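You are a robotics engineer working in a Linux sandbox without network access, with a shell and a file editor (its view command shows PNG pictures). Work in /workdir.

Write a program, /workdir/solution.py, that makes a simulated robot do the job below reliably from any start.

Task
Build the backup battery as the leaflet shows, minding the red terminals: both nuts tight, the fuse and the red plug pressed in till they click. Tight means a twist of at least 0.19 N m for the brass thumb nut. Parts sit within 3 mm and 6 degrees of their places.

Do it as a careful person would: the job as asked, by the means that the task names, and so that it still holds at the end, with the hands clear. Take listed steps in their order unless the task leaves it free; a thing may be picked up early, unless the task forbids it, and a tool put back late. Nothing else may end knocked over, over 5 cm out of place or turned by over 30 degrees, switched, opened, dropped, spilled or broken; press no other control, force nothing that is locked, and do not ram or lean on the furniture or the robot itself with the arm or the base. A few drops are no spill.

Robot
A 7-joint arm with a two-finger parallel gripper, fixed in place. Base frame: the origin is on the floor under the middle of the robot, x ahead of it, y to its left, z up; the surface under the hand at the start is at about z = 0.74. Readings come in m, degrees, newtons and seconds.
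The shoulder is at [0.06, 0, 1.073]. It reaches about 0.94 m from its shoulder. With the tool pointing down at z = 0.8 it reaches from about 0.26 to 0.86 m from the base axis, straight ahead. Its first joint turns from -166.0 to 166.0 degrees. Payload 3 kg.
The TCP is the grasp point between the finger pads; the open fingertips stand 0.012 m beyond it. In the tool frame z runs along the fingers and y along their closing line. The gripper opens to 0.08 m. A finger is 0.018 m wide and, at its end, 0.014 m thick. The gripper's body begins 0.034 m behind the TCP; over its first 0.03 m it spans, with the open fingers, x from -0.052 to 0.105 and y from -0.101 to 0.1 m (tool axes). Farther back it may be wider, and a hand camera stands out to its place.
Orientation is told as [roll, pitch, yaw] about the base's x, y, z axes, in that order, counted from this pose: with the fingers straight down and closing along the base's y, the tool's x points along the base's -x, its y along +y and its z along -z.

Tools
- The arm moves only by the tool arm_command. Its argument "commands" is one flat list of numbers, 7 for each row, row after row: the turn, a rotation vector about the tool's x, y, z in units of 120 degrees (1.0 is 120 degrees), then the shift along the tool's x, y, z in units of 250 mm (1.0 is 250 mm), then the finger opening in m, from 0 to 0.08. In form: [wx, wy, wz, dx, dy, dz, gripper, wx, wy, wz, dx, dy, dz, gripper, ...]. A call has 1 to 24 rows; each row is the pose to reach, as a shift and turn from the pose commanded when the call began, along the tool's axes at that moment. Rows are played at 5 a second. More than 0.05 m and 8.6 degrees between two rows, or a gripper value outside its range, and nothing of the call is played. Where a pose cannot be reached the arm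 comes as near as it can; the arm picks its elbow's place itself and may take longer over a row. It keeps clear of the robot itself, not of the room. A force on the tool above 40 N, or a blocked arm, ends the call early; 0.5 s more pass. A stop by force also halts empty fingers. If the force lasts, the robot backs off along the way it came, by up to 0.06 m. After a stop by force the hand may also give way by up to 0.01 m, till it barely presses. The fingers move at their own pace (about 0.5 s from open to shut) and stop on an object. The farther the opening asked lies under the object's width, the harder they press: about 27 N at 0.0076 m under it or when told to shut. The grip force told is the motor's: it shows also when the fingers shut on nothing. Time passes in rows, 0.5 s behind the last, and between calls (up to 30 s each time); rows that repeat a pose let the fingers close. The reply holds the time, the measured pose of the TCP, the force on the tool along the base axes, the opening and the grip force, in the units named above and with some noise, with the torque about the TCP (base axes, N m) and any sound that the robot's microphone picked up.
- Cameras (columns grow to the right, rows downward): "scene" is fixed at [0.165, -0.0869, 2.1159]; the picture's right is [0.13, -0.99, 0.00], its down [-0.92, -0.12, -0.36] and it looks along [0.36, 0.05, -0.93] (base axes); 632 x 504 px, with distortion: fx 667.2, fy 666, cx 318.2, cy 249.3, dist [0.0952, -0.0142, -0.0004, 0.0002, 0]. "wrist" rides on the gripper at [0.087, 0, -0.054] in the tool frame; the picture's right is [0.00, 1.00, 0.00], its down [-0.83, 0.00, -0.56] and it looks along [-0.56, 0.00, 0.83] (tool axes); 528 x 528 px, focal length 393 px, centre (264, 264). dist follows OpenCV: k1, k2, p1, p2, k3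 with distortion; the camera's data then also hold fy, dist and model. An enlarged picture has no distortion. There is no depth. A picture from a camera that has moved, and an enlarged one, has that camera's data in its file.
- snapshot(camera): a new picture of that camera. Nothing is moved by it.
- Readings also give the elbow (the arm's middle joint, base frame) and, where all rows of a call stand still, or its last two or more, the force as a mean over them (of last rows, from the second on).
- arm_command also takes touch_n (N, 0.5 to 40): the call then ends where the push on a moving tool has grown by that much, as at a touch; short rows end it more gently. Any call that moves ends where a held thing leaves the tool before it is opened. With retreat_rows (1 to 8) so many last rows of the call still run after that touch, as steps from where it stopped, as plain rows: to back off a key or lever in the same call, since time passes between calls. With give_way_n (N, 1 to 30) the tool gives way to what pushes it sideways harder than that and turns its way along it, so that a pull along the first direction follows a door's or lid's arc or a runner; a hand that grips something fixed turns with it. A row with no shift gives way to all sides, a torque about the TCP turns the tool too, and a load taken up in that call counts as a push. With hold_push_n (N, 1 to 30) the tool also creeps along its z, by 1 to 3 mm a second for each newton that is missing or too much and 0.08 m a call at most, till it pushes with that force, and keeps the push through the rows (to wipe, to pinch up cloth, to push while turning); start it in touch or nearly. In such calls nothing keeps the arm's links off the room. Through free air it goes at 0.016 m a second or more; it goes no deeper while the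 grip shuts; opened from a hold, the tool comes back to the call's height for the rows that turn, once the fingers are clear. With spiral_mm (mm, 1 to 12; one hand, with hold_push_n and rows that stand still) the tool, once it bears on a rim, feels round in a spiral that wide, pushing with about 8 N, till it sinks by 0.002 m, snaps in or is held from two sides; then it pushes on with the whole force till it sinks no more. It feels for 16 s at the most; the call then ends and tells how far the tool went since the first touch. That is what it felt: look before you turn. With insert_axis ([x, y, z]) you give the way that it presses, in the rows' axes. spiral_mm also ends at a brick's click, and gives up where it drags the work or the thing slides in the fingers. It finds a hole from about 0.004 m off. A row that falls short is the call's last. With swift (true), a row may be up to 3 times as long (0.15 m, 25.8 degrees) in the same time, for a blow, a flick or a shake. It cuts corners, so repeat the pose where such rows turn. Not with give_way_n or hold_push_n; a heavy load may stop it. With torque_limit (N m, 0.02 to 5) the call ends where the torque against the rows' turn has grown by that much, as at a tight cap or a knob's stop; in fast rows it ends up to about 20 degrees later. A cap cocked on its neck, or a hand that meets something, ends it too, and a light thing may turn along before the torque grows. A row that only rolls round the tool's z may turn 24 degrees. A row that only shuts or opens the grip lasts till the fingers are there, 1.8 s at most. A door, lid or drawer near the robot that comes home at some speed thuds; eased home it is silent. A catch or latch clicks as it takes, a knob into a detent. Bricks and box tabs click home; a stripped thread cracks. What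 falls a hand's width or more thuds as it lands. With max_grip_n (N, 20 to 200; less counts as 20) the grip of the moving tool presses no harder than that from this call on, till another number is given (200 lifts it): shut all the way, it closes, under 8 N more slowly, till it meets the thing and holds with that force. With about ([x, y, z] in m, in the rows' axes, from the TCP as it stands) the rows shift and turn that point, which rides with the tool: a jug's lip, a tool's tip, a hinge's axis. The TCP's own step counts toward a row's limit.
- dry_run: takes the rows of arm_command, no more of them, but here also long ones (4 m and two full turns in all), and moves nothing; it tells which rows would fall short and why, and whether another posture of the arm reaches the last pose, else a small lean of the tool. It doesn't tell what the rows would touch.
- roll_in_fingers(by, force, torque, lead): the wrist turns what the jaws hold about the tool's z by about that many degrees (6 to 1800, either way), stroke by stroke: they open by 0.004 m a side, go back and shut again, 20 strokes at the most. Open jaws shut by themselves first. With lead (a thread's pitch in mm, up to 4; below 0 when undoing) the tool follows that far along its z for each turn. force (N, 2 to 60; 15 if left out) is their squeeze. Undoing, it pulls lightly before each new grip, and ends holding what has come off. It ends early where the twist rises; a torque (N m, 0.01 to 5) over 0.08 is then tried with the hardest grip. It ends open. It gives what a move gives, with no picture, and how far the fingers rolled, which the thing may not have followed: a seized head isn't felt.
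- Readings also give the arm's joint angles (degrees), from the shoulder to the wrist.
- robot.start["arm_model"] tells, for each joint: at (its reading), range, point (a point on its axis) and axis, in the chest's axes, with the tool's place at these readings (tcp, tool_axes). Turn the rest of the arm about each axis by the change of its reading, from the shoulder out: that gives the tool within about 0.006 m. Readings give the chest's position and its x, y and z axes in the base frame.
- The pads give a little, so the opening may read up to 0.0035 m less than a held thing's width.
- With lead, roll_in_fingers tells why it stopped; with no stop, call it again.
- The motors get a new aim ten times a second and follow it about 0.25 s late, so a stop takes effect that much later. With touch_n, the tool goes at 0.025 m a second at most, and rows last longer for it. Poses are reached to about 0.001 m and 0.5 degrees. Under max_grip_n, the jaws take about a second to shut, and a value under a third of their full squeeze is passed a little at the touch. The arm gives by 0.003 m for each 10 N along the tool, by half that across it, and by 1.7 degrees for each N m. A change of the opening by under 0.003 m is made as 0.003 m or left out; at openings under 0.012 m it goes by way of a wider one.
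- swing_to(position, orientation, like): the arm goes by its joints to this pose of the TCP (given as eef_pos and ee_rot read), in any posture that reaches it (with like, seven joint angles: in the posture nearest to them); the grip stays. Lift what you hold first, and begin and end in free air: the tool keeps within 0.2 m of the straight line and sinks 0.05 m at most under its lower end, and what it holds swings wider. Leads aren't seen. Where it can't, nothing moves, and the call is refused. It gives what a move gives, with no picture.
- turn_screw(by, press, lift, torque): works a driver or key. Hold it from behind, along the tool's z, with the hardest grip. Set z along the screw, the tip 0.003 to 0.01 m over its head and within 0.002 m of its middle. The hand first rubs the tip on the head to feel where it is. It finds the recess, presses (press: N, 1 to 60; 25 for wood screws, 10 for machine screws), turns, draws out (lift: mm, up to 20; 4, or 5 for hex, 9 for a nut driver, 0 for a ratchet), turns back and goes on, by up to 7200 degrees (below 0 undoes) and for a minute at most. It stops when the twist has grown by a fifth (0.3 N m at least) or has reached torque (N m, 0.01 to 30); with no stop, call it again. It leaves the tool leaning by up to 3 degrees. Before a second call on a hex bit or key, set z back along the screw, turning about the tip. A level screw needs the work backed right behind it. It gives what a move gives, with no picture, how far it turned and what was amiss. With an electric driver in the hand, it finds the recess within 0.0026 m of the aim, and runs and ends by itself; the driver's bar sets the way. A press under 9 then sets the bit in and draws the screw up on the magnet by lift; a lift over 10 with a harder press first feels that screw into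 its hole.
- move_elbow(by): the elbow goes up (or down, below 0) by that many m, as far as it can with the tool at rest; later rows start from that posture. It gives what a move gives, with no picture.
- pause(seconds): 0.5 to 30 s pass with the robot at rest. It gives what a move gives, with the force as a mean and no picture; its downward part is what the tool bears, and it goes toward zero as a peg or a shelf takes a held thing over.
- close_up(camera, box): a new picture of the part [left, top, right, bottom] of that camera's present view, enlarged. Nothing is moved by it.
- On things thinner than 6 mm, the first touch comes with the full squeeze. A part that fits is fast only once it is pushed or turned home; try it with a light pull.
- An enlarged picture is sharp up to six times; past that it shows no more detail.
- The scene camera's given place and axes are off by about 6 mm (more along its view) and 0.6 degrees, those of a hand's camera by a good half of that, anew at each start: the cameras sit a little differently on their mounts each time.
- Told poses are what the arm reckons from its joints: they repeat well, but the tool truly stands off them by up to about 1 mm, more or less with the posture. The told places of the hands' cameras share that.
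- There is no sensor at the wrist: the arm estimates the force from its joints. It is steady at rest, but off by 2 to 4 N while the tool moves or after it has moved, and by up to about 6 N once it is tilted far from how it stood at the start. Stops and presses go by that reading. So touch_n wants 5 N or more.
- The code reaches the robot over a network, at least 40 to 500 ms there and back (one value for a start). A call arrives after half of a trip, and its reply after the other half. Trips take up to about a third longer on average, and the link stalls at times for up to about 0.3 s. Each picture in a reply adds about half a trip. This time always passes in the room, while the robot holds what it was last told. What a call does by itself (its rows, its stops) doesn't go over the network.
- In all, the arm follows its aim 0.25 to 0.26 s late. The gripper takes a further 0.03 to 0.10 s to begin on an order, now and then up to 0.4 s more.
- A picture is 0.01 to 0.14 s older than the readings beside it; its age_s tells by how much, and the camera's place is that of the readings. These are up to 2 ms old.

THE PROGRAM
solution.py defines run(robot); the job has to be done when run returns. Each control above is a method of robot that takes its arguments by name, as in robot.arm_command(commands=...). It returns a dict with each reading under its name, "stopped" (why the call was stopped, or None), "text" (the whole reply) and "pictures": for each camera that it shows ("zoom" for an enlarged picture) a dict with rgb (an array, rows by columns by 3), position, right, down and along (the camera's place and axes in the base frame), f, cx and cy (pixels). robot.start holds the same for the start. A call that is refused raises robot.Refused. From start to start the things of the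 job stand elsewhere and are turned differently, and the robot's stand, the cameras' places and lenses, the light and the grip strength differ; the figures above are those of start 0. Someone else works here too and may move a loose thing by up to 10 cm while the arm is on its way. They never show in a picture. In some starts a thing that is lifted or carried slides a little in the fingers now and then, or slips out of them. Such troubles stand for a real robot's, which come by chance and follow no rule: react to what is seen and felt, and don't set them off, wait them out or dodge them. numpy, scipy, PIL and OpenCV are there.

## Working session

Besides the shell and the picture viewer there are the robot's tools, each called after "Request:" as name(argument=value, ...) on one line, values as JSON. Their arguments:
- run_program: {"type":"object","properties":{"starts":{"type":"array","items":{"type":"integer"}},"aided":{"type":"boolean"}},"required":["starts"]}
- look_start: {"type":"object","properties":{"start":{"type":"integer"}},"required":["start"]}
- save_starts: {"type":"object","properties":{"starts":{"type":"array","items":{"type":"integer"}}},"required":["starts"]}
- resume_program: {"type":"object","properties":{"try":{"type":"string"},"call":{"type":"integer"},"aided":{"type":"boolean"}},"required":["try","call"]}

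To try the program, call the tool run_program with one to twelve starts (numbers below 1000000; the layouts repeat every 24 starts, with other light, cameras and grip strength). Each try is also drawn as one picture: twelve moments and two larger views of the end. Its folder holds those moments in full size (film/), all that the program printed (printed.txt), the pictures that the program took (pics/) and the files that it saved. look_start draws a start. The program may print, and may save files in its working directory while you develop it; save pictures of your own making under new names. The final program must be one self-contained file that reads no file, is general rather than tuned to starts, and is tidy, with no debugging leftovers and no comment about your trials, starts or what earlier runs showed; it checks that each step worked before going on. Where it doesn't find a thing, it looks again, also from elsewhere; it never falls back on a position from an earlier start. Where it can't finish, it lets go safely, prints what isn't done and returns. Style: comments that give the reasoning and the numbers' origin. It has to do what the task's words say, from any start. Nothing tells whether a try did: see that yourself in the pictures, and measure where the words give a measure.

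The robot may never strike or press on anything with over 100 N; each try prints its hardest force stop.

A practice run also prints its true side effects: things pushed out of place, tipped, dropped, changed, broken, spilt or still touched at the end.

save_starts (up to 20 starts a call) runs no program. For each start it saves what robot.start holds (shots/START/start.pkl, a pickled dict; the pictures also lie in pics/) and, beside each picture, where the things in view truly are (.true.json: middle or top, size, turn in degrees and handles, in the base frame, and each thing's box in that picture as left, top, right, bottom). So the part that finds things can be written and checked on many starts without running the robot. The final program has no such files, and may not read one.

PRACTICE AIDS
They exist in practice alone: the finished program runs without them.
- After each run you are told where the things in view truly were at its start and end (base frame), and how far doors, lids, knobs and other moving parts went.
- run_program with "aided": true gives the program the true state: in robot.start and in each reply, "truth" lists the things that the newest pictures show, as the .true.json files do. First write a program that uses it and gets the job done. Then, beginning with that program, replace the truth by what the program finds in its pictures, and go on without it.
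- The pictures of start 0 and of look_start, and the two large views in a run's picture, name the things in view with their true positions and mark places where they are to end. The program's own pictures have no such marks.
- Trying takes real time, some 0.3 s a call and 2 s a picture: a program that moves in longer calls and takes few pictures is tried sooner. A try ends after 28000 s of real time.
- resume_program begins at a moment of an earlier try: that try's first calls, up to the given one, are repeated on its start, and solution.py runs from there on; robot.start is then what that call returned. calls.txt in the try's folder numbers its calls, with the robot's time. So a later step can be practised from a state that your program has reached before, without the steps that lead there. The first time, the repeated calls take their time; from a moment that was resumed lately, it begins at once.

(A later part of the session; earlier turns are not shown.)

```bash
cd /workdir && cat src/a_geom.py src/b_kin.py src/c0_colours.py src/c2_parts.py
```

```text
import copy
import itertools
from functools import cached_property

import cv2
import numpy as np
from scipy import ndimage
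from scipy.spatial import ConvexHull
from scipy.spatial.transform import Rotation

MM = 0.001
TABLE = 0.74
UP = np.array([0.0, 0.0, 1.0])
DOWN = np.diag([-1.0, 1.0, -1.0])  # the tool's axes at roll = pitch = yaw = 0


# ---------------------------------------------------------------- poses

def unit(v):
    v = np.asarray(v, float)
    return v / np.maximum(np.linalg.norm(v, axis=-1, keepdims=True), 1e-12)


def turn(rotvec):
    return Rotation.from_rotvec(rotvec).as_matrix()


def rx(deg):
    return turn([np.radians(deg), 0, 0])


def ry(deg):
    return turn([0, np.radians(deg), 0])


def rz(deg):
    return turn([0, 0, np.radians(deg)])


def tipping(a, b):
    """The shortest turn that takes direction a to direction b."""
    return Rotation.align_vectors([b], [a])[0].as_matrix()


def pose(R=np.eye(3), p=(0, 0, 0)):
    """A 4 x 4 pose, or a stack of them."""
    T = np.zeros(np.broadcast_shapes(np.shape(R)[:-2], np.shape(p)[:-1]) + (4, 4))
    T[..., :3, :3], T[..., :3, 3], T[..., 3, 3] = R, p, 1
    return T


def shift(x=0.0, y=0.0, z=0.0):
    return pose(p=(x, y, z))


def nudge(x):
    """The pose for a turn x[:3] (rad) and a shift x[3:] (m)."""
    return pose(turn(x[:3]), x[3:6])


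inv = np.linalg.inv


def apply(T, points):
    return np.asarray(points, float) @ T[:3, :3].T + T[:3, 3]


def rotvec_of(R):
    return Rotation.from_matrix(R).as_rotvec()


def angle_between(a, b):
    return float(np.degrees(np.arccos(np.clip(unit(a) @ unit(b), -1, 1))))


def gap(A, B):
    """Distance (m) and angle (degrees) between two poses."""
    return (float(np.linalg.norm(A[:3, 3] - B[:3, 3])),
            float(np.degrees(np.linalg.norm(rotvec_of(A[:3, :3].T @ B[:3, :3])))))


def between(A, B, s):
    w = rotvec_of(A[:3, :3].T @ B[:3, :3])
    return pose(A[:3, :3] @ turn(w * s), A[:3, 3] + (B[:3, 3] - A[:3, 3]) * s)


def heading(v):
    return float(np.degrees(np.arctan2(v[1], v[0])))


def wrap(deg):
    return (deg + 180.0) % 360.0 - 180.0


def upright(T):
    """The pose with its tilt taken out."""
    return pose(rz(heading(T[:3, 0])), T[:3, 3])


# ---------------------------------------------------------------- arm kinematics

class Kinematics:
    """The arm as robot.start["arm_model"] gives it; works on batches of postures (degrees)."""

    def __init__(self, start):
        model = start["arm_model"]
        chest = pose(np.array(start["chest axes"], float).T, start["chest position"])
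        self.at = np.array(model["at"], float)
        self.lo, self.hi = np.array(model["range"], float).T
        self.points = apply(chest, model["point"])
        self.axes = unit(np.array(model["axis"], float) @ chest[:3, :3].T)
        axes = Rotation.from_matrix(np.array(model["tool_axes"], float).T).as_matrix()
        self.tool = chest @ pose(axes, model["tcp"])
        self.cross = np.array([np.cross(np.eye(3), a) for a in self.axes])

    def forward(self, q):
        """Tool poses, and each joint's point and axis."""
        q = np.radians(np.atleast_2d(q) - self.at)
        n = len(q)
        R, t = np.tile(np.eye(3), (n, 1, 1)), np.zeros((n, 3))
        points, axes = np.empty((n, 7, 3)), np.empty((n, 7, 3))
        for j in range(7):
            points[:, j] = R @ self.points[j] + t
            axes[:, j] = R @ self.axes[j]
            K, a = self.cross[j], q[:, j, None, None]
            R = R @ (np.eye(3) + np.sin(a) * K + (1 - np.cos(a)) * (K @ K))
            t = points[:, j] - R @ self.points[j]
        T = np.tile(np.eye(4), (n, 1, 1))
        T[:, :3, :3] = R @ self.tool[:3, :3]
        T[:, :3, 3] = R @ self.tool[:3, 3] + t
        return T, points, axes

    def solve(self, goals, seeds, steps=40, margin=6.0, relax=0.0):
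        """Damped least squares from the seeds. relax draws the spare freedom to an upright elbow
        and away from the joints' ends. Returns the postures and which of them reach."""
        goals = np.asarray(goals).reshape(-1, 4, 4)
        q = np.array(np.broadcast_to(seeds, (len(goals), 7)), float)
        lo, hi = self.lo + margin, self.hi - margin
        for k in range(steps + 1):
            T, points, axes = self.forward(q)
            dp = goals[:, :3, 3] - T[:, :3, 3]
            dw = Rotation.from_matrix(goals[:, :3, :3] @ T[:, :3, :3].transpose(0, 2, 1)).as_rotvec()
            if k == steps:
                break
            error = np.concatenate([dp, 0.3 * dw], 1)
            error *= np.minimum(1, 0.15 / (np.linalg.norm(error, axis=1, keepdims=True) + 1e-9))
            J = np.concatenate([np.cross(axes, T[:, None, :3, 3] - points), 0.3 * axes], 2).transpose(0, 2, 1)
            wish = np.zeros_like(q)
            if relax and k < steps - 6:
                wish = np.clip(lo + 25 - q, 0, None) - np.clip(q - hi + 25, 0, None)
                wish[:, 2] -= 0.3 * q[:, 2]
                wish = np.radians(wish) * relax
            rest = error - (J @ wish[..., None])[..., 0]
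            Jt = J.transpose(0, 2, 1)
            step = wish + (Jt @ np.linalg.solve(J @ Jt + 2e-4 * np.eye(6), rest[..., None]))[..., 0]
            q = np.clip(q + np.degrees(step), lo, hi)
        return q, (np.linalg.norm(dp, axis=1) < 0.001) & (np.linalg.norm(dw, axis=1) < 0.006)

    def postures(self, goals):
        """An elbow-up posture for each goal, tried from both ends of the last joint's range."""
        goals = np.asarray(goals).reshape(-1, 4, 4)
        wrists = goals[:, :3, 3] - 0.2 * goals[:, :3, 2]
        seeds = np.tile([0.0, 15, 0, 110, 0, 60, 0], (len(goals), 1))
        seeds[:, 0] = np.degrees(np.arctan2(wrists[:, 1], wrists[:, 0] - self.points[0, 0]))
        seeds[:, 6] = -45
        T = self.forward(seeds)[0]
        local = T[:, :3, :3].transpose(0, 2, 1) @ goals[:, :3, :3]
        roll = np.degrees(np.arctan2(local[:, 1, 0] - local[:, 0, 1], local[:, 0, 0] + local[:, 1, 1]))
        seeds[:, 6] = np.clip(-45 + roll, self.lo[6] + 10, self.hi[6] - 10)
        return self.solve(goals, seeds, relax=0.3)

    def room(self, q):
        """Degrees left to the nearest joint end."""
        return np.minimum(q - self.lo, self.hi - q).min(-1)


# ---------------------------------------------------------------- colours
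# Each surface as a heavy-tailed cloud in (log red/green, log blue/green, log brightness), with the
# table top as white. Per surface: its share of a picture, then the cloud's middle, spreads and
# correlations, measured on pictures of the parts in light and shade.

SURFACES = {
    "table": (0.6, (0.00, 0.00, 0.04), (0.018, 0.020, 0.102), (-0.22, -0.31, 0.35)),
    "shadow": (0.12, (0.04, -0.04, -0.25), (0.026, 0.024, 0.139), (-0.36, -0.36, 0.16)),
    "floor": (0.05, (0.39, -0.13, -0.29), (0.076, 0.054, 0.199), (-0.83, -0.68, 0.72)),
    "wood": (0.06, (0.22, -0.39, -0.18), (0.066, 0.072, 0.330), (-0.74, -0.74, 0.51)),
    "grey": (0.04, (-0.01, 0.04, -0.75), (0.030, 0.031, 0.386), (-0.43, -0.37, 0.26)),
    "black": (0.02, (0.06, 0.00, -1.46), (0.044, 0.037, 0.280), (-0.30, -0.49, 0.30)),
    "blue": (0.02, (-0.34, 0.33, -0.33), (0.115, 0.072, 0.237), (-0.91, -0.23, 0.17)),
    "green": (0.01, (-0.06, -0.63, -0.71), (0.049, 0.100, 0.302), (0.10, -0.33, 0.62)),
    "white": (0.005, (-0.01, 0.04, 0.03), (0.019, 0.018, 0.127), (-0.17, -0.45, 0.29)),
    "silver": (0.005, (-0.01, 0.04, -0.45), (0.023, 0.021, 0.306), (-0.30, -0.35, 0.36)),
    "steel": (0.005, (0.07, -0.02, -0.42), (0.057, 0.036, 0.305), (-0.69, -0.40, 0.50)),
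    "red": (0.004, (1.01, -0.05, -0.08), (0.265, 0.050, 0.224), (-0.81, -0.51, 0.56)),
    "yellow": (0.004, (0.11, -1.00, 0.06), (0.038, 0.170, 0.150), (0.22, -0.58, -0.34)),
    "label": (0.002, (0.20, -0.86, -0.25), (0.070, 0.110, 0.330), (0.00, -0.70, -0.20)),
    "orange": (0.003, (0.59, -0.64, -0.04), (0.094, 0.167, 0.207), (-0.57, -0.62, -0.09)),
    "copper": (0.003, (0.56, -0.40, -0.59), (0.308, 0.219, 0.475), (-0.88, -0.36, 0.12)),
    "brass": (0.003, (0.35, -0.89, -0.52), (0.109, 0.129, 0.353), (-0.44, -0.77, 0.17)),
}
SURFACE_NUMBER = {name: k for k, name in enumerate(SURFACES)}
GLOSSY = ("steel", "orange", "copper", "brass")
MARKS = ("red", "label")  # all that tells one end of a cell, the lid or the frame from the other


# ---------------------------------------------------------------- the parts
# Sizes in mm, measured on enlarged pictures from several sides. Each part has its origin at the
# middle of its foot and stands as in the finished battery: x runs along the frame, to the right
# as the leaflet shows it, and y to the back, away from the label.

PITCH = 30.6  # from cell to cell: 27 of cell and a gap of 3.6 for the divider
STUD_X = 68.8
POST_Y = 18
FLOOR, RIB_TOP, PILLAR_TOP, STUD_TOP = 8.5, 23, 128.8, 163
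DISC_TOP, POST_TOP = 91, 101  # on a cell
LID_TOP, FUSE_SEAT, PLUG_SEAT, SOCKET_X = 16, 28, 30, 36  # on the lid
BLADE, PIN = 10.2, 12  # what the fuse and the plug sink in by
LEAD = 1  # of the studs' thread
SIDES = (-1, 1)

SHAPES = {
    "frame": Shape(
        [block("grey", 0, 0, 189.6, 99.6, 0, FLOOR), block("label", 0, -32.4, 80.5, 0.1, 12.6, 36.3)]
        + [block("grey", s * STUD_X, 0, 17.6, 64.6, FLOOR, PILLAR_TOP) for s in SIDES]
        + [peg("steel", s * STUD_X, 0, 5.8, PILLAR_TOP, STUD_TOP, top=1) for s in SIDES]
        + [block("grey", 0, s * 30.45, 120, 3.7, FLOOR, 42.5) for s in SIDES]
        + [block("grey", k * PITCH, 0, 2.2, 57.2, FLOOR, RIB_TOP) for k in (-1, 0, 1)]),
    "cell": Shape(
        [block("blue", 0, 0, 27, 56, 0, 84), block("white", 0, 0, 27, 56, 84, 88, top=1),
         peg("red", 0, POST_Y, 17, 88, DISC_TOP), peg("black", 0, -POST_Y, 17, 88, DISC_TOP)]
        + [peg("steel", 0, s * POST_Y, 6, DISC_TOP, POST_TOP, top=1) for s in SIDES]),
    "divider": Shape([block("green", 0, 0, 2.5, 55, 0, 73.4), block("green", 0, 0, 2.5, 16, 73.4, 100)]),
    "link": Shape(
        [block("orange", 0, 0, 14, 14, 3.9, 26, top=1.5), block("copper", 0, 0, 44.6, 14, 0, 3.9)],
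        [hole(s * PITCH / 2, 0, 8, z, facing) for s in SIDES for z, facing in ((3.9, 1), (0, -1))]),
    "lid": Shape(
        [block("black", 0, 0, 171.8, 69.9, 0, LID_TOP), block("silver", 0, 0, 12, 48, LID_TOP, 42, top=2),
         block("silver", -SOCKET_X, 0, 14, 36, LID_TOP, FUSE_SEAT), peg("steel", SOCKET_X, 0, 22, LID_TOP, PLUG_SEAT)]
        + [peg(colour, s * 50, 26, 12, LID_TOP, 21.6) for s, colour in zip(SIDES, ("red", "black"))]
        + [peg(colour, s * 1.5 * PITCH, POST_Y, 16, -24, 0) for s, colour in zip(SIDES, ("red", "black"))],
        [hole(s * STUD_X, 0, 7.7, LID_TOP) for s in SIDES]
        + [slot(-SOCKET_X, 0, 4.2, 23.3, FUSE_SEAT), hole(SOCKET_X, 0, 14, PLUG_SEAT)]),
    "nut": Shape([peg("brass", 0, 0, 25, 4, 17), peg("brass", 0, 0, 17.5, 0, 4)], [hole(0, 0, 6.7, 17), hole(0, 0, 6.7, 0, -1)]),
    "fuse": Shape([block("yellow", 0, 0, 9, 29, BLADE, 32.1, top=1),
                   block("steel", 0, 0, 2.7, 22, 0, BLADE, foot=0.9)]),
    "plug": Shape([block("red", 0, 0, 7, 30, 15.8, 37.6, foot=1.4, top=1.4), peg("red", 0, 0, 20, PIN, 15.8),
                   peg("red", 0, 0, 11.8, 0, PIN, foot=1.15)]),
    # The wooden aids: a holder for fuse and plug, the dividers' rack, a rail and a stand.
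    "holder": Shape([block("wood", 0, 0, 90, 44, 0, 16)], [slot(-24, 0, 6.1, 25, 16), slot(24, 0, 13.7, 13.7, 16)]),
    "rack": Shape([block("wood", 0, 0, 120, 72, 0, 6)]
                  + [block("wood", 40 * k + 5 * s, 0, 6, 72, 6, 30) for k in (-1, 0, 1) for s in SIDES]),
    "rail": Shape([block("wood", 0, 0, 120, 60, 0, 6)] + [block("wood", 0, 7 * s, 120, 6, 6, 14) for s in SIDES]),
    "stand": Shape([block("wood", 0, 0, 170, 80, 0, 6)] + [block("wood", 79 * s, 0, 6, 80, 6, 31.6) for s in SIDES]),
}

STOCK = dict(cell=4, lid=1, divider=3, fuse=1, plug=1, link=3, stand=1, rail=1, holder=1, rack=1, nut=2)
RACK_SLOTS = [shift(40 * MM * k, 0, 6 * MM) for k in (-1, 0, 1)]

# The ways that things may lie: the frame and the aids are never upset; a part lies on one of
# the large faces of its hull, or stands.
STANDING = np.eye(3)[None]
RESTS = dict.fromkeys(("frame", "holder", "rack", "rail", "stand"), STANDING)
RESTS.update({name: np.concatenate([STANDING, shape.rests]) for name, shape in SHAPES.items() if name not in RESTS})
RESTS["nut"] = np.array([np.eye(3), rx(180), rx(90)])

# The turns that leave a part looking and fitting the same.
TWINS = {name: [pose(rz(a)) for a in range(0, 360, step)] for name, step in dict(
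    cell=360, lid=360, divider=180, link=180, fuse=180, plug=180, nut=45).items()}


def nearest_twin(name, T, other):
    return min((T @ twin for twin in TWINS[name]), key=lambda twin: gap(twin, other)[1])
```

```bash
cd /workdir && cat src/c1_shape.py src/f_hand.py
```

```text
# ---------------------------------------------------------------- shapes

def spiral(count):
    """So many directions, spread evenly."""
    z, a = 1 - (2 * np.arange(count) + 1) / count, np.arange(count) * np.pi * (3 - 5 ** 0.5)
    return np.stack([np.sqrt(1 - z * z) * np.cos(a), np.sqrt(1 - z * z) * np.sin(a), z], 1)


DIRECTIONS = spiral(200)


class Solid:
    """A convex piece: rings of corners (mm, anticlockwise) stacked along z."""

    def __init__(self, rings, colour):
        self.rings, self.colour = np.array(rings, float), colour
        levels, k = self.rings.shape[:2]
        self.corners = self.rings.reshape(-1, 3) * MM
        at = np.arange(levels * k).reshape(levels, k)
        self.faces = [[at[l, i], at[l, (i + 1) % k], at[l + 1, (i + 1) % k], at[l + 1, i]]
                      for l in range(levels - 1) for i in range(k)] + [list(at[0, ::-1]), list(at[-1])]
        polygons = [self.corners[f] for f in self.faces]
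        self.normals = unit([np.cross(p, np.roll(p, -1, 0)).sum(0) for p in polygons])
        self.offsets = np.array([n @ p[0] for n, p in zip(self.normals, polygons)])
        owner = {(a, b): n for n, f in enumerate(self.faces) for a, b in zip(f, f[1:] + f[:1])}
        self.edges = np.array([(a, b, n, owner[b, a]) for (a, b), n in owner.items() if a < b])

    def moved(self, T):
        return Solid(apply(T, self.rings * MM) / MM, self.colour)

    def boxes(self):
        """Boxes that fill it, each as its middle and three half edges: one, or four for a round piece."""
        z = unit(self.rings[-1].mean(0) - self.rings[0].mean(0))
        x = unit(self.rings[0, 1] - self.rings[0, 0])
        axes = np.array([x, np.cross(z, x), z])
        low, high = (self.corners @ axes.T).min(0), (self.corners @ axes.T).max(0)
        middle, half = (low + high) / 2 @ axes, (high - low) / 2
        if self.rings.shape[1] == 4 or half[0] < 4 * MM:
            return [np.vstack([middle, axes * half[:, None]])]
        return [np.vstack([middle, rz(a) @ axes * (half * (0.96, 0.4, 1))[:, None]]) for a in (0, 45, 90, 135)]


def rectangle(x0, x1, y0, y1, z):
    return [(x0, y0, z), (x1, y0, z), (x1, y1, z), (x0, y1, z)]


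def circle(x, y, r, z):
    a = np.linspace(0, 2 * np.pi, 24, endpoint=False)
    r = r * 1.006  # a 24-gon this much wider has the circle's mean radius
    return np.stack([x + r * np.cos(a), y + r * np.sin(a), np.full(24, float(z))], 1)


def chamfered(z0, z1, foot, top):
    """(height, inset) of the rings of a piece with chamfers at its foot and top."""
    return [(z0, foot)] * bool(foot) + [(z0 + foot, 0), (z1 - top, 0)] + [(z1, top)] * bool(top)


def block(colour, x, y, width, depth, z0, z1, foot=0, top=0):
    return Solid([rectangle(x - width / 2 + c, x + width / 2 - c, y - depth / 2 + c, y + depth / 2 - c, z)
                  for z, c in chamfered(z0, z1, foot, top)], colour)


def peg(colour, x, y, diameter, z0, z1, foot=0, top=0):
    return Solid([circle(x, y, diameter / 2 - c, z) for z, c in chamfered(z0, z1, foot, top)], colour)


def hole(x, y, diameter, z, facing=1):
    return circle(x, y, diameter / 2, z), (0, 0, facing)


def slot(x, y, width, depth, z):
    return rectangle(x - width / 2, x + width / 2, y - depth / 2, y + depth / 2, z), (0, 0, 1)


class Shape:
    """A rigid thing: convex solids, and the rims of holes drawn on their faces."""

    def __init__(self, solids, rims=()):
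        self.solids = solids
        self.normals = np.concatenate([s.normals for s in solids])
        self.offsets = np.concatenate([s.offsets for s in solids])
        self.first = np.cumsum([0] + [len(s.normals) for s in solids[:-1]])
        self.layers = np.array([SURFACE_NUMBER[s.colour] for s in solids])
        self.corners = np.concatenate([s.corners for s in solids])
        low, high = self.corners.min(0), self.corners.max(0)
        self.centre, self.size = (low + high) / 2, high - low
        self.radius = float(np.linalg.norm(self.corners - self.centre, axis=1).max())
        ends = [s.corners[s.edges[:, :2]] for s in solids]
        sides = [s.normals[s.edges[:, 2:]] for s in solids]
        self.n_solid_edges = sum(len(e) for e in ends)
        for ring, normal in rims:
            ring = np.array(ring, float) * MM
            ends.append(np.stack([ring, np.roll(ring, -1, 0)], 1))
            sides.append(np.tile(np.array(normal, float), (len(ring), 2, 1)))
        self.ends, self.sides = np.concatenate(ends), np.concatenate(sides)
        self.creased = (self.sides[:, 0] * self.sides[:, 1]).sum(1) < 0.93  # over 21 degrees
        self.creased[self.n_solid_edges:] = True
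        self.boxes = np.concatenate([s.boxes() for s in solids])
        self.hull = ConvexHull(self.corners)
        self.tips = self.corners[self.hull.vertices] - self.centre

    @cached_property
    def rests(self):
        """The turns that lay the shape on each of the large faces of its hull."""
        normals, offsets = self.hull.equations[:, :3], self.hull.equations[:, 3]
        exits = (DIRECTIONS @ normals.T / -(offsets + normals @ self.centre)).argmax(1)
        _, face, count = np.unique(normals[exits].round(3) + 0.0, axis=0, return_index=True, return_counts=True)
        return np.array([tipping(n, -UP) for n in normals[exits[face[count >= 3]]]])

    @cached_property
    def patches(self):
        """Some 300 surface points, their surfaces' numbers, and the area that each shows to the DIRECTIONS."""
        fans = [np.array([s.corners[[f[0], f[i], f[i + 1]]] for f in s.faces for i in range(1, len(f) - 1)])
                for s in self.solids]
        spans = [np.cross(t[:, 1] - t[:, 0], t[:, 2] - t[:, 0]) / 2 for t in fans]
        totals = np.array([np.linalg.norm(s, axis=1).sum() for s in spans])
        counts = np.ceil(360 * totals ** 0.7 / (totals ** 0.7).sum()).astype(int)  # small solids get extra
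        points, normals = [], []
        for t, span, total, n in zip(fans, spans, totals, counts):
            k = np.searchsorted(np.cumsum(np.linalg.norm(span, axis=1)), (np.arange(n) + 0.5) / n * total)
            u, v = np.sqrt((np.arange(n) + 0.5) * 0.755 % 1)[:, None], ((np.arange(n) + 0.5) * 0.57 % 1)[:, None]
            points.append(t[k, 0] * (1 - u) + t[k, 1] * u * (1 - v) + t[k, 2] * u * v)
            normals.append(unit(span[k]))
        points, normals = np.concatenate(points), np.concatenate(normals)
        shown = np.clip(DIRECTIONS @ normals.T, 0, None) * np.repeat(totals / counts, counts)
        for d, row in zip(DIRECTIONS, shown):
            live = row > 0
            row[live] *= np.isinf(self.cast((points + 0.05 * MM * normals)[live], np.tile(d, (live.sum(), 1)))[0])
        keep = shown.any(0)
        return points[keep], np.repeat(self.layers, counts)[keep], shown[:, keep]

    def cast(self, origins, rays):
        """Where each ray first enters the shape (inf if never), with the solid and the face."""
        toward = rays @ self.normals.T
        toward = np.where(np.abs(toward) < 1e-12, 1e-12, toward)
        t = (self.offsets - np.atleast_2d(origins) @ self.normals.T) / toward
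        entries = np.where(toward < 0, t, -np.inf)
        enter = np.maximum.reduceat(entries, self.first, axis=1)
        leave = np.minimum.reduceat(np.where(toward > 0, t, np.inf), self.first, axis=1)
        enter = np.where((enter < leave) & (leave > 0), enter, np.inf)
        depth = enter.min(1)
        return depth, enter.argmin(1), (entries == depth[:, None]).argmax(1)

    def visible_edges(self, eye, spacing):
        """Points, about spacing apart, on the edges that show from the eye: their edges' numbers
        and their shares of the way along."""
        facing = ((eye - self.ends[:, :1]) * self.sides).sum(2) > 0
        live = np.nonzero(np.where(self.creased, facing.any(1), facing[:, 0] != facing[:, 1]))[0]
        along = self.ends[live, 1] - self.ends[live, 0]
        length = np.linalg.norm(np.cross(along, unit(self.ends[live, 0] - eye)), axis=1)
        total = np.cumsum(length)
        marks = np.arange(spacing / 2, total[-1], spacing)
        k = np.searchsorted(total, marks)
        edge, share = live[k], 1 - (total[k] - marks) / length[k]
        points = self.edge_points(edge, share)
        # Rays just to each side tell whether the edge is hidden, or a mere seam in one face.
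        rays, distance = unit(points - eye), np.linalg.norm(points - eye, axis=1)
        aside = unit(np.cross(along[k], rays)) * 0.1 * MM
        (d1, s1, f1), (d2, s2, f2) = (self.cast(eye, unit(points + a - eye)) for a in (aside, -aside))
        seam = (np.isfinite(d1 + d2) & (self.layers[s1] == self.layers[s2]) & (edge < self.n_solid_edges)
                & ((self.normals[f1] * self.normals[f2]).sum(1) > 0.999) & (np.maximum(d1, d2) < distance + MM))
        keep = (np.minimum(d1, d2) > distance - 1.2 * MM) & ~seam
        return edge[keep], share[keep]

    def edge_points(self, edge, share):
        return self.ends[edge, 0] + (self.ends[edge, 1] - self.ends[edge, 0]) * share[:, None]



class Thing:
    """A shape at a pose."""

    def __init__(self, name, shape, T):
        self.name, self.shape, self.T = name, shape, T
        self.views = []  # those taken of it since it last moved

    @property
    def middle(self):
        return apply(self.T, self.shape.centre)

    @property
    def lift(self):
        """The height of its lowest point over the table."""
        return float(self.corners[:, 2].min()) - TABLE

    @property
    def corners(self):
        return apply(self.T, self.shape.tips + self.shape.centre)

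    def at(self, T):
        return Thing(self.name, self.shape, T)


def joined(things, T):
    """The things as one shape, in the axes of T."""
    return Shape([solid.moved(inv(T) @ thing.T) for thing in things for solid in thing.shape.solids])


# ---------------------------------------------------------------- the hand and its clearance
# In mm and in the tool's axes, from the robot's description and from pictures of the hand.

PAD_MIDDLE, PAD_HALF, TIP = 2.8, 9, 12
FINGER = Shape([block("black", 0, 7.25, 18, 14.5, -6.5, TIP), block("white", 0, 18.5, 21, 16, -34.5, -23.5),
                block("white", 0, -4.5, 21, 9, -20, 0).moved(pose(rx(32), (0, 15.5 * MM, -6.5 * MM)))])
PALM = Shape([block("white", 0, 0, 41, 202, -52, -34.5), block("white", 0, 0, 50, 204, -80, -52),
              block("white", 0, 0, 64, 204, -127, -80), block("black", -36, 0, 32, 36, -85, -46),
              block("black", 0, 0, 26, 26, -13, 13).moved(pose(ry(-34), (0.093, 0, -0.067))),  # the camera
              block("black", 0, 0, 64, 22, -7, 7).moved(pose(ry(-21), (0.054, 0, -0.085))),  # its strut
              peg("white", 0, 0, 180, -152, -112), peg("white", 0, 0, 130, -280, -152)])
TABLE_TOP = Thing("table", Shape([block("table", 0, 0, 3000, 3000, -100, 0)]), shift(z=TABLE))
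FAR = 30 * MM  # clearances are told up to this


def fingers(T, opening):
    return [Thing("finger", FINGER, T @ pose(rz(a)) @ shift(y=opening / 2)) for a in (0, 180)]


def hand(opening):
    return fingers(np.eye(4), opening) + [Thing("palm", PALM, np.eye(4))]


def placed_boxes(boxes, T):
    boxes = boxes @ np.swapaxes(T[..., None, :3, :3], -1, -2)
    boxes[..., 0, :] += T[..., None, :3, 3]
    return boxes


def boxes_of(things):
    return np.concatenate([placed_boxes(thing.shape.boxes, thing.T) for thing in things])


def clearance(poses, moving, fixed, sweep=(0, 0, 0), far=FAR):
    """For each pose, the least gap between the moving things (given in its axes), swept along a
    line, and the fixed ones. Two boxes and a sweep are apart along a normal of two of their edges."""
    poses = np.reshape(poses, (-1, 4, 4))
    sweep = np.broadcast_to(sweep, (len(poses), 3)) / 2
    moving, fixed = boxes_of(moving), boxes_of(fixed)
    first, second = np.triu_indices(7, 1)
    result = np.full(len(poses), far)
    for start in range(0, len(poses), 200):
        a, s = placed_boxes(moving, poses[start:start + 200]), sweep[start:start + 200]
        a[:, :, 0] += s[:, None]
        reach_a, reach_b = np.abs(a[:, :, 1:]).sum(2) + np.abs(s)[:, None] + far, np.abs(fixed[:, 1:]).sum(1)
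        around = ((fixed[:, 0] - reach_b < (a[:, :, 0] + reach_a).max((0, 1)))
                  & (fixed[:, 0] + reach_b > (a[:, :, 0] - reach_a).min((0, 1)))).all(1)
        b, reach_b = fixed[around], reach_b[around]
        i, j, k = np.nonzero((np.abs(a[:, :, None, 0] - b[:, 0]) < reach_a[:, :, None] + reach_b).all(-1))
        edges = np.concatenate([a[i, j, 1:], b[k, 1:], s[i, None]], 1)
        normals = np.cross(edges[:, first], edges[:, second])
        length = np.linalg.norm(normals, axis=2)
        gaps = np.abs(normals @ (a[i, j, 0] - b[k, 0])[..., None])[..., 0]
        gaps -= np.abs(normals @ edges.transpose(0, 2, 1)).sum(2)
        np.minimum.at(result, start + i, np.where(length > 1e-10, gaps / (length + 1e-20), -1).max(1))
    return result


# ---------------------------------------------------------------- grips
# For each part, the pairs of faces that the pads can take: the turn about the part's z from its y
# to the closing line, the width, the faces' breadth, their lower and upper ends, the heights to
# aim at (all mm), and a cost for the less handy pairs.

FACES = {
    "cell": [(0, 56, 27, 0, 87, (76, 55), 0), (90, 27, 56, 0, 87, (76, 50), 1)],
    "divider": [(0, 16, 2.6, 77, 100, (90,), 0), (90, 2.6, 16, 60, 100, (90,), 1), (0, 55, 2.6, 0, 75, (62,), 2)],
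    "link": [(90, 14, 14, 5, 25, (16, 18), 0), (0, 14, 14, 5, 25, (16,), 0)],
    "lid": [(90, 12, 46, 17, 40, (31,), 0), (0, 48, 12, 17, 40, (31,), 0.3), (0, 70, 40, 0, 16, (8,), 3)],
    "nut": [(a, 25, 12, 4, 17, (10,), 0) for a in (0, 45, 90, 135)],
    "fuse": [(0, 29, 9, 11, 31, (22,), 0), (90, 9, 27, 11, 31, (23,), 0.3)],
    "plug": [(0, 30, 7, 17, 36.5, (27,), 0), (90, 7, 28, 17, 36.5, (28,), 0.3)],
}


class Grips:
    """Tool poses in a part's axes, with the width between the pads and a cost."""

    SKEW = 8  # from this cost on a grip may turn the part, and only serves to move it on the table

    def __init__(self, poses, widths, costs):
        self.poses, self.widths, self.costs = np.reshape(poses, (-1, 4, 4)), np.array(widths), np.array(costs)

    def __add__(self, other):
        return Grips(*(np.concatenate([a, b]) for a, b in zip(vars(self).values(), vars(other).values())))


def grips_on(name):
    """All round each pair of faces in steps of 6 degrees, with the pads on the middle or off it."""
    pad = np.array([(x, 0, z + PAD_MIDDLE) for x in np.linspace(-8.5, 8.5, 18) for z in np.linspace(-8.5, 8.5, 18)])
    part, grips = [Thing(name, SHAPES[name], np.eye(4))], Grips([], [], [])
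    for spin, width, breadth, low, high, heights, extra in FACES[name]:
        full = min(breadth, 2 * PAD_HALF) * min(high - low, 2 * PAD_HALF)
        poses, costs = [], []
        for flip, lean, height in itertools.product((0, 180), range(-180, 180, 6), heights):
            R, side = ry(lean) @ rz(flip) @ DOWN, np.sign(lean)
            offsets = [(back, 0) for back in (0, 3, 6)]
            if name == "link" and abs(lean) < 20:  # their seats are close to the studs
                offsets += itertools.product((0, 3, 6), (-4, 4))
            if breadth < 3:  # for a plate that lies flat the fingers go right down to the table
                offsets += [(0, side * (PAD_HALF * np.abs(R[0]).sum() - breadth / 2 + 0.6))] * (36 < abs(lean) < 100)
            elif breadth < 15 and 20 < abs(lean) < 160:  # the part lies low, and the tool leans over it
                offsets += [(0, side * aside) for aside in (4, 7, 9.5)]
            for back, aside in offsets:
                p = np.array([aside, 0, height]) - R[:, 2] * (PAD_MIDDLE + back)
                x, _, z = (pad @ R.T + p).T
                share = min(1, ((np.abs(x) < breadth / 2) & (z > low) & (z < high)).sum() / full)
                if share > (0.02 if breadth < 3 and aside else 0.22):
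                    poses.append(pose(rz(spin)) @ pose(R, p * MM))
                    costs.append(1.5 * (1 - share) + 0.05 * (back + abs(aside)) + 0.02 * abs(heights[0] - height))
        free = clearance(poses, hand((width + 4) * MM), part, far=2 * MM) > 1 * MM
        grips += Grips(np.array(poses)[free], [width * MM] * free.sum(), np.array(costs)[free] + extra)
    return grips


def skew_grips(part):
    """Level grips from all sides on the part's first solid as it lies, whatever faces the pads meet."""
    corners, poses, widths = apply(part.T, part.shape.solids[0].corners), [], []
    for yaw, lean in itertools.product(range(0, 360, 10), range(-30, 46, 15)):
        R = rz(yaw) @ ry(lean) @ DOWN
        lowest = TABLE + part.lift + (PAD_HALF * np.abs(R[2]).sum() + 1.5) * MM
        pad = np.r_[corners.mean(0)[:2], max(corners[:, 2].max() - 10 * MM, lowest)]
        width = np.ceil(np.ptp(corners @ R[:, 1]) / (2 * MM)) * 2 * MM
        if width < 0.07:
            poses.append(inv(part.T) @ pose(R, pad - R[:, 2] * PAD_MIDDLE * MM))
            widths.append(width)
    return Grips(poses, widths, [Grips.SKEW] * len(poses))
```

```bash
cd /workdir && cat src/d_view.py src/e_search.py
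```

```text
# ---------------------------------------------------------------- pictures

class Optics:
    """What all pictures of the hand camera share."""

    def __init__(self):
        self.mount = np.eye(4)  # the camera's true pose in the axes of its told one
        self.white = None  # the colour of the table top


class View:
    """One picture of the hand camera. cover is what rode with the hand: the fingers and their load."""

    CELL = 2  # colours are judged on squares of this many pixels

    def __init__(self, picture, optics, cover=()):
        self.rgb, self.optics, self.cover = picture["rgb"], optics, list(cover)
        self.size = np.array(self.rgb.shape[1::-1])
        axes = np.array([picture["right"], picture["down"], picture["along"]], float).T
        self.told = pose(Rotation.from_matrix(axes).as_matrix(), picture["position"])
        self.f, self.middle = float(picture["f"]), np.array([picture["cx"], picture["cy"]], float)
        self.depth = self.claim = None

    @property
    def camera(self):
        return self.told @ self.optics.mount

    @property
    def eye(self):
        return self.camera[:3, 3]

    def pixels(self, local):
        """Points in the camera's axes -> pixels; a pixel's middle is at its number + 0.5."""
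        return local[..., :2] / np.maximum(local[..., 2:], 1e-3) * self.f + self.middle

    def project(self, points):
        return self.pixels(apply(inv(self.camera), points))

    def rays(self, uv):
        """Rays through pixels, in the base frame, scaled to unit depth."""
        xy = (np.asarray(uv, float) - self.middle) / self.f
        return np.concatenate([xy, np.ones_like(xy[..., :1])], -1) @ self.camera[:3, :3].T

    def inside(self, uv, border=0.0):
        return ((uv >= border) & (uv < self.size - border)).all(-1)

    @cached_property
    def likeness(self):
        """For each of the SURFACES, how much likelier each square is under it than at large: -1 to 1."""
        colours = cv2.resize(self.rgb.astype(np.float32), tuple(self.size // self.CELL), interpolation=cv2.INTER_AREA)
        q = np.log(colours / self.optics.white + 0.05)
        x = np.stack([q[..., 0] - q[..., 1], q[..., 2] - q[..., 1], q.max(-1)], -1)
        densities = []
        for _, middle, spread, (uv, ul, vl) in SURFACES.values():
            root = np.linalg.cholesky(np.outer(spread, spread) * [[1, uv, ul], [uv, 1, vl], [ul, vl, 1]])
            densities.append((1 + (((x - middle) @ inv(root).T) ** 2).sum(-1) / 3) ** -3 / np.prod(np.diag(root)))
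        mixture = np.tensordot([s[0] for s in SURFACES.values()], densities, 1)
        likeness = (np.clip(np.log(densities / mixture), -2, 2) / 2).astype(np.float32)
        glare = (colours[..., 0] > 245) & (colours[..., 1] > 215)  # any glossy face may mirror a lamp
        for name in GLOSSY:
            likeness[SURFACE_NUMBER[name], glare] = 0.4
        return likeness

    def paint(self, things):
        """Note where the known things stand in the picture, and how well they explain it there."""
        self.depth = np.full(self.likeness.shape[1:], np.inf, np.float32)
        self.claim = np.zeros_like(self.depth)
        for thing in self.cover + list(things):
            self.add(thing)

    def add(self, thing):
        eye = apply(inv(thing.T), self.eye)
        for solid in thing.shape.solids:
            uv = self.project(apply(thing.T, solid.corners)) / self.CELL
            (u0, v0), (u1, v1) = np.clip([uv.min(0), uv.max(0) + 1], 0, self.depth.shape[::-1]).astype(int)
            if u1 > u0 and v1 > v0:
                grid = (np.stack(np.meshgrid(np.arange(u0, u1), np.arange(v0, v1)), -1) + 0.5) * self.CELL
                toward = self.rays(grid) @ (thing.T[:3, :3] @ solid.normals.T) + 1e-12
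                t = (solid.offsets - solid.normals @ eye) / toward
                enter, leave = np.where(toward < 0, t, 0).max(-1), np.where(toward > 0, t, np.inf).min(-1)
                area = np.s_[v0:v1, u0:u1]
                front = (enter < leave) & (enter < self.depth[area])
                self.depth[area][front] = enter[front]
                self.claim[area][front] = self.likeness[SURFACE_NUMBER[solid.colour]][area][front].clip(0)

    def lookup(self, local):
        """For points in the camera's axes: their squares' numbers, and which are in plain sight."""
        uv = self.pixels(local) / self.CELL
        rows, columns = self.depth.shape
        u, v = uv[..., 0], uv[..., 1]
        inside = (u >= 0) & (u < columns) & (v >= 0) & (v < rows)
        square = np.where(inside, v.astype(int) * columns + u.astype(int), 0)
        return square, inside & (local[..., 2] < self.depth.ravel()[square] + 3 * MM)

    @cached_property
    def smooth(self):
        # The root evens out the contrast between dark and bright parts.
        return cv2.GaussianBlur(np.sqrt((self.rgb.astype(np.float32) + 4) / 255), (0, 0), 0.8)

    def steps(self, uv, normal, reach, count=4):
        """The strongest colour steps on short lines through uv: their offsets (px) and strengths."""
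        offsets = np.arange(-reach - 2, reach + 3.0)
        line = uv[:, None] + offsets[:, None] * normal[:, None] - 0.5
        profile = 0
        for aside in (-2, 0, 2):
            at = (line + aside * normal[:, None, ::-1] * (1, -1)).astype(np.float32)
            profile = profile + cv2.remap(self.smooth, at[..., 0], at[..., 1], cv2.INTER_LINEAR,
                                          borderMode=cv2.BORDER_REPLICATE) / 3
        slope = np.linalg.norm(profile[:, 2:] - profile[:, :-2], axis=2)
        before, here, after = slope[:, :-2], slope[:, 1:-1], slope[:, 2:]
        peak = np.where((here > before) & (here >= after), here, 0)
        place = offsets[2:-2] + 0.5 * (before - after) / np.minimum(before - 2 * here + after, -1e-6)
        best = np.argsort(-peak, axis=1)[:, :count]
        return np.take_along_axis(place, best, 1), np.take_along_axis(peak, best, 1)


# ---------------------------------------------------------------- fitting edges

def hidden(points, eye, others):
    """Which points lie behind one of the other things."""
    result = np.zeros(len(points), bool)
    rays, distance = unit(points - eye), np.linalg.norm(points - eye, axis=1)
    for other in others:
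        near = (np.linalg.norm(np.cross(rays, other.middle - eye), axis=1) < other.shape.radius) & ~result
        if near.any():
            depth = other.shape.cast(apply(inv(other.T), eye), rays[near] @ other.T[:3, :3])[0]
            result[near] = depth < distance[near] - MM
    return result


class Outline:
    """The edges of a thing that one view should show, and the steps found within reach (m) of them."""

    FAINT = 0.02  # a step this small is about three times the pictures' grain

    def __init__(self, thing, view, reach, others, count=400):
        shape, T, self.view = thing.shape, thing.T, view
        self.scale = np.linalg.norm(thing.middle - view.eye) / view.f  # m per pixel
        self.points = np.zeros((0, 3))
        if not view.inside(view.project(thing.middle), -shape.radius / self.scale):
            return
        edge, share = shape.visible_edges(apply(inv(T), view.eye), max(3 * self.scale, 20 * shape.radius / count))
        world = apply(T, shape.edge_points(edge, share))
        keep = view.inside(view.project(world), 4)
        keep[keep] = ~hidden(world[keep], view.eye, view.cover + [o for o in others if o is not thing])
        if keep.sum() < 5:
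            return
        self.edge, self.share = edge[keep], share[keep]
        self.points, self.uv = shape.edge_points(self.edge, self.share), view.project(world[keep])
        along = unit(shape.ends[self.edge, 1] - shape.ends[self.edge, 0])
        self.normal = unit(view.project(apply(T, self.points + along * 0.1 * MM)) - self.uv)[:, ::-1] * (1, -1)
        self.found, strength = view.steps(self.uv, self.normal, int(np.clip(reach / self.scale, 3, 60)))
        strength = np.where(strength > 0.15 * strength[:, :1], strength, 0)
        self.strength = strength ** 2 / (strength ** 2 + (2 * self.FAINT) ** 2) * (strength > self.FAINT)
        self.strength *= self.colouring(thing)

    def colouring(self, thing):
        """How well the colours beside each step suit its edge, 0.2 to 1: where the thing lies they
        should be its own, but for glare, and beyond its outline they should be others."""
        view, shape = self.view, thing.shape
        expected, beside = [], []
        for aside in (-2.5, 2.5):
            rays = view.rays(self.uv + aside * self.normal) @ thing.T[:3, :3]
            depth, solid, _ = shape.cast(apply(inv(thing.T), view.eye), rays)
            expected.append(np.where(np.isfinite(depth), shape.layers[solid], -1)[:, None])
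            at = self.uv[:, None] + (self.found[..., None] + aside) * self.normal[:, None]
            beside.append(np.clip(at // view.CELL, 0, view.size // view.CELL - 1).astype(int).T[::-1])
        fits = []
        for own, other, (v, u) in zip(expected, expected[::-1], beside):
            fits.append(np.where(own >= 0, np.clip(0.85 + 0.5 * view.likeness[own, v.T, u.T], 0.45, 1),
                                 np.clip(1.2 - 0.75 * view.likeness[other, v.T, u.T], 0.45, 1)))
        return np.where(self.edge[:, None] < shape.n_solid_edges, fits[0] * fits[1], np.maximum(*fits))

    def moved(self, local):
        """How far (m) the edges have gone along their lines, with the thing at local in the camera's axes."""
        return ((self.view.pixels(apply(local, self.points)) - self.uv) * self.normal).sum(1) * self.scale

    def match(self, moved, spread):
        """The way (m) from each edge to its likeliest step, and the belief in that."""
        spread = max(spread, 0.7 * self.scale)
        way = self.found * self.scale - moved[:, None]
        belief = self.strength / (1 + (way / spread) ** 2 / 2) ** 2
        best = belief.argmax(1)[:, None]
        return np.take_along_axis(way, best, 1)[:, 0], np.take_along_axis(belief, best, 1)[:, 0]


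# How far a fit may plausibly move a thing: turns (degrees), then shifts (mm).
ANYHOW = (15, 15, 15, 10, 10, 10)
ON_TABLE = (0.01, 0.01, 15, 10, 10, 0.01)
MOUNT_SLACK = (0.5, 0.5, 0.5, 4, 4, 4)  # as the camera's data are said to be off


def adjust(things, views, others, spreads, slack, axes=np.eye(3), calibrate=False):
    """Move the things as one piece till their edges lie on those in the views, from coarse spreads (mm)
    to fine; slack counts along the axes. With calibrate each moves by itself, and the camera's mount is
    fitted too. Returns the share of the edges that were found."""
    optics = views[0].optics
    pivots = [pose(axes, thing.middle) for thing in (things if calibrate else things[:1])]
    pieces = [k * calibrate for k in range(len(things))]
    slack = np.reshape([MOUNT_SLACK if calibrate else (1e-6,) * 6] + [slack] * len(pivots), (-1, 2, 3))
    stiffness = (slack * [[np.pi / 180], [MM]]).ravel() ** -2.0
    x, mount = np.zeros(len(stiffness)), optics.mount
    rests = [inv(pivots[k]) @ thing.T for k, thing in zip(pieces, things)]
    probes = [nudge(e) for e in np.eye(6) * 1e-5]
    for spread in np.array(spreads) * MM:
        terms = []
        for (k, thing, rest), view in itertools.product(zip(pieces, things, rests), views):
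            outline = Outline(thing, view, 3 * spread, others)
            if len(outline.points):
                C, A = inv(view.camera), thing.T @ inv(rest)
                J = [outline.moved(inv(p) @ C @ thing.T) for p in probes]
                J += [outline.moved(C @ A @ p @ rest) for p in probes]
                # Neighbouring edge points err alike, so one view counts as 30 points at most.
                weight = min(1, 30 / len(outline.points)) / ((0.2 * MM) ** 2 + (0.6 * outline.scale) ** 2)
                terms.append((thing, outline, np.array(J).T / 1e-5, np.r_[0:6, 6 * k + 6:6 * k + 12], weight))
        for _ in range(4):
            H, b, beliefs = np.diag(stiffness), -stiffness * x, [np.zeros(10)]
            for thing, outline, J, columns, weight in terms:
                way, belief = outline.match(outline.moved(inv(outline.view.camera) @ thing.T), spread)
                H[np.ix_(columns, columns)] += weight * J.T @ (J * belief[:, None])
                b[columns] += weight * J.T @ (belief * way)
                beliefs.append(belief)
            x += np.linalg.solve(H, b)
            optics.mount = mount @ nudge(x[:6]) if calibrate else mount
            for k, thing, rest in zip(pieces, things, rests):
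                thing.T = pivots[k] @ nudge(x[6 * k + 6:6 * k + 12]) @ rest
    return float(np.concatenate(beliefs).mean())


# ---------------------------------------------------------------- finding things

def agreement(shape, poses, views, rivals=1.0, only=SURFACES):
    """For each pose, the area (m^2, over the views) whose colours speak for it less the area that
    speaks against it, and the whole area that would show. What the things painted into the views
    explain is taken off, unless rivals is 0. Only the named surfaces count."""
    points, layer, shown = shape.patches
    shown = shown * np.isin(layer, [SURFACE_NUMBER[name] for name in only])
    score, area = np.zeros(len(poses)), np.zeros(len(poses))
    for view in views:
        local = inv(view.camera) @ poses
        R, t = local[:, :3, :3], local[:, :3, 3]
        toward = -((R @ shape.centre + t)[:, None] @ R)[:, 0]
        placed = points @ R.transpose(0, 2, 1) + t[:, None]
        square, seen = view.lookup(placed)
        nearness = placed[..., 2].mean() / placed[..., 2].clip(0.02)  # what is nearer covers more pixels
        weight = shown[(toward @ DIRECTIONS.T).argmax(1)] * seen * nearness ** 2
        fit = view.likeness.ravel()[layer * view.depth.size + square] - rivals * view.claim.ravel()[square]
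        score += (weight * fit.clip(-1)).sum(1)
        area += weight.sum(1)
    return score, area


def orient(thing, views):
    """Turn the thing end for end if its marks show better that way. Tells whether they did."""
    ways = thing.T @ pose(np.array([rz(0), rz(180)]))
    marks = agreement(thing.shape, ways, views, rivals=0, only=MARKS)[0]
    turned = thing.name != "plug" and marks[1] > marks[0]
    thing.T = ways[int(turned)]
    return turned


def nearest_views(views, point, count):
    """The views that show the point from nearest by, as far as it is in plain sight."""
    def merit(view):
        local = apply(inv(view.camera), point + 25 * MM * spiral(12))
        return view.lookup(local)[1].mean() ** 2 * view.f / np.linalg.norm(local[0])
    return sorted(views, key=merit, reverse=True)[:count]


def leads(shape, views, grid, allowed):
    """Places in the grid, best first, where all views that see them show the colour of the shape's first solid."""
    votes, voters = np.zeros(grid.shape[:3]), np.full(grid.shape[:3], 0.7)
    for view in views:
        square, seen = view.lookup(apply(inv(view.camera), grid[allowed]))
        votes[allowed] += seen * (view.likeness[shape.layers[0]] - view.claim).clip(0).ravel()[square]
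        voters[allowed] += seen
    step = grid[1, 0, 0, 0] - grid[0, 0, 0, 0]
    evidence = ndimage.gaussian_filter((votes / voters) ** 2, max(0.6, 0.2 * shape.radius / step), mode="constant")
    evidence *= allowed
    peaks = (evidence == ndimage.maximum_filter(evidence, 2 * int(0.7 * shape.radius / step) + 1)) & (evidence > 0.02)
    return grid[peaks][np.argsort(-evidence[peaks])]


def laid(shape, R, xy, lift):
    """Poses with these turns, the middle over xy and the lowest point lift above the table."""
    height = TABLE + lift - (R[:, 2] @ shape.tips.T).min(1)
    return pose(R, np.column_stack([xy, height]) - R @ shape.centre)


def search(shape, views, lead, rng, rests):
    """Poses near the lead that the colours agree with, best first: random poses on the rests to begin
    with, then the best of them, of as many rests as may be, are each improved by ever smaller changes.
    Only one in three may leave the table."""
    n, chains, brood = 3000, 18, 24
    rest = rng.integers(len(rests), size=n)
    R = turn(rng.uniform(-np.pi, np.pi, (n, 1)) * UP) @ rests[rest]
    xy = lead[:2] + rng.normal(size=(n, 2)) * 0.35 * shape.radius
    lift = (lead[2] - TABLE + (R[:, 2] @ shape.tips.T).min(1) + rng.normal(size=n) * 5 * MM).clip(0)
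    free = rng.random(n) < 1 / 3
    lift *= free
    order = np.argsort(-agreement(shape, laid(shape, R, xy, lift), views)[0])[:100]
    kind = (2 * rest + free)[order]
    best = order[np.argsort(np.tril(kind == kind[:, None]).sum(1), kind="stable")[:chains]]
    for size in np.geomspace(1, 0.1, 14):
        R, xy, lift, free = (np.repeat(a[best], brood, 0) for a in (R, xy, lift, free))
        change = rng.normal(size=(len(R), 6)) * size * (rng.random((len(R), 6)) < (0.3, 0.3, 0.7, 0.7, 0.7, 0.3))
        change[::brood] = 0
        R = turn(change[:, :3] * 0.3) @ R
        xy, lift = xy + change[:, 3:5] * 0.2 * shape.radius, (lift + change[:, 5] * 0.2 * shape.radius).clip(0) * free
        score = agreement(shape, laid(shape, R, xy, lift), views)[0]
        best = score.reshape(chains, brood).argmax(1) + brood * np.arange(chains)
    return laid(shape, R, xy, lift)[best[np.argsort(-score[best])]]


def search_held(load, views, tool, rng):
    """Poses of a part between the pads that the colours agree with, best first. It may have slid
    along them and swivelled round the closing line."""
    chains, brood, scale = 6, 40, (0.25, 5 * MM, 7 * MM)

    def poses(x):
        slid = pose(turn(x[:, :1] * (0, 1, 0)), x[:, 1:2] * (1, 0, 0) + x[:, 2:] * UP)
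        return tool @ shift(z=6 * MM) @ slid @ shift(z=-6 * MM) @ inv(tool) @ load.T

    low, high = (-1, -12 * MM, -8 * MM), (1, 12 * MM, 20 * MM)  # farther, and the pads would have lost it
    x = (rng.normal(size=(1500, 3)) * scale * (1.6, 1, 1) + (0, 0, 4 * MM)).clip(low, high)
    x = x[np.argsort(-agreement(load.shape, poses(x), views)[0])[:chains]]
    for size in np.geomspace(0.5, 0.05, 8):
        change = rng.normal(size=(chains * brood, 3)) * scale * size
        change[::brood] = 0
        x = (np.repeat(x, brood, 0) + change).clip(low, high)
        score = agreement(load.shape, poses(x), views)[0].reshape(chains, brood)
        x = x[score.argmax(1) + brood * np.arange(chains)]
    return poses(x[np.argsort(-score.max(1))])


def rested(thing, rests, lift=0.0):
    """The pose of the thing put flat on the nearest of its rests, lift over the table, and the turn that takes."""
    up = rests[(rests[:, 2] @ thing.T[2, :3]).argmax(), 2]
    R = tipping(thing.T[:3, :3] @ up, UP) @ thing.T[:3, :3]
    return laid(thing.shape, R[None], thing.middle[None, :2], lift)[0], angle_between(up, thing.T[2, :3])


def settle(thing, views, others, rests, spreads):
    """Fit the thing's edges, freely and, if that may be so, as lying flat on the table or on what is
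    under its middle. Returns the share of its edges that were found."""
    others = [other for other in others if other is not thing]
    free = adjust([thing], views, others, spreads, ANYHOW)
    under = min([other.shape.cast(apply(inv(other.T), thing.middle), -other.T[2:3, :3])[0][0] for other in others] + [1])
    floor = max(0, thing.middle[2] - under - TABLE) if thing.lift > 3 * MM else 0
    T, tilt = rested(thing, rests, floor)
    if tilt < 25 and -10 * MM < thing.lift - floor < 5 * MM:
        flat = thing.at(T)
        found = adjust([flat], views, others, spreads[-3:], ON_TABLE)
        if found > 0.93 * free:
            thing.T = flat.T
            return found
    thing.T = shift(z=max(0, -thing.lift - 1 * MM)) @ thing.T
    return free


def white_of(views):
    """The table top fills most of the pictures and is their brightest wide surface."""
    pixels = np.concatenate([view.rgb[::4, ::4].reshape(-1, 3) for view in views]).astype(np.float32)
    low, high = np.percentile(pixels[:, 1], (65, 95))
    return np.median(pixels[(pixels[:, 1] >= low) & (pixels[:, 1] <= high)], 0)


def table_margin(views, places):
    """How far inside the table's outline each of a grid of places lies."""
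    votes = np.zeros(places.shape[:2])
    for view in views:
        square, seen = view.lookup(apply(inv(view.camera), places))
        bare = view.likeness[[SURFACE_NUMBER["table"], SURFACE_NUMBER["shadow"]]].max(0).ravel()[square] > -0.1
        votes += seen * np.where(bare, 1, -1)
    regions = ndimage.label(ndimage.binary_opening(votes > 0, iterations=2))[0]
    top = regions == np.bincount(regions[regions > 0]).argmax()
    sides = ConvexHull(places[top][:, :2]).equations
    return -(places[..., :2] @ sides[:, :2].T + sides[:, 2]).max(-1)


def landmarks(views):
    """Points in space that two of the views both show."""
    sift, features, points = cv2.SIFT_create(1500), [], [np.zeros((0, 3))]
    for view in views:
        keys, looks = sift.detectAndCompute(cv2.cvtColor(view.rgb, cv2.COLOR_RGB2GRAY), None)
        if len(keys) > 2:
            features.append((view.eye, unit(view.rays([np.add(k.pt, 0.5) for k in keys])), looks))
    for (a, rays_a, looks_a), (b, rays_b, looks_b) in itertools.combinations(features, 2):
        pairs = [(m.queryIdx, m.trainIdx) for m, second in cv2.BFMatcher().knnMatch(looks_a, looks_b, k=2)
                 if m.distance < 0.8 * second.distance]
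        i, j = np.array(pairs, int).reshape(-1, 2).T
        u, v = rays_a[i], rays_b[j]
        n = np.cross(u, v)
        s, t = ((np.cross(b - a, w) * n).sum(1, keepdims=True) / ((n * n).sum(1, keepdims=True) + 1e-12)
                for w in (v, u))
        meet = (np.linalg.norm(a + s * u - b - t * v, axis=1) < 6 * MM) & (np.linalg.norm(n, axis=1) > 0.14)
        points.append((a + s * u)[meet & (np.minimum(s, t)[:, 0] > 0.1)])
    return np.concatenate(points)


def find_leaflet(views):
    """The leaflet, an A3 card that leans back by 30 degrees, from the print on it: a list of one or none."""
    points = landmarks(views)
    points = points[(points[:, 2] > TABLE + 0.015) & (points[:, 2] < TABLE + 0.27)]
    if len(points) < 20:
        return []
    attitudes = turn(np.radians(np.arange(0, 360, 0.5))[:, None] * UP) @ rx(-30)
    depths = np.sort(attitudes[:, :, 1] @ points.T, axis=1)
    counts = np.array([np.searchsorted(d, d + 8 * MM) - np.arange(len(d)) for d in depths])
    k, first = np.unravel_index(counts.argmax(), counts.shape)
    if counts[k, first] < 20:
        return []
    R, local = attitudes[k], points @ attitudes[k]
    local = local[np.abs(local[:, 1] - depths[k, first] - 4 * MM) < 4.1 * MM]
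    left, right = np.percentile(local[:, 0], (1, 99))
    middle = R @ ((left + right) / 2, np.median(local[:, 1]), 0)
    # The print spans 385 mm; what wasn't seen of it may lie on either side. The stand is behind the card.
    width = 425 + max(0, 385 - (right - left) / MM)
    return [Thing("leaflet", Shape([block("table", 0, 29, width, 60, 0, 305)]),
                  pose(R, middle + R[:, 2] * (TABLE - middle[2]) / R[2, 2]))]
```

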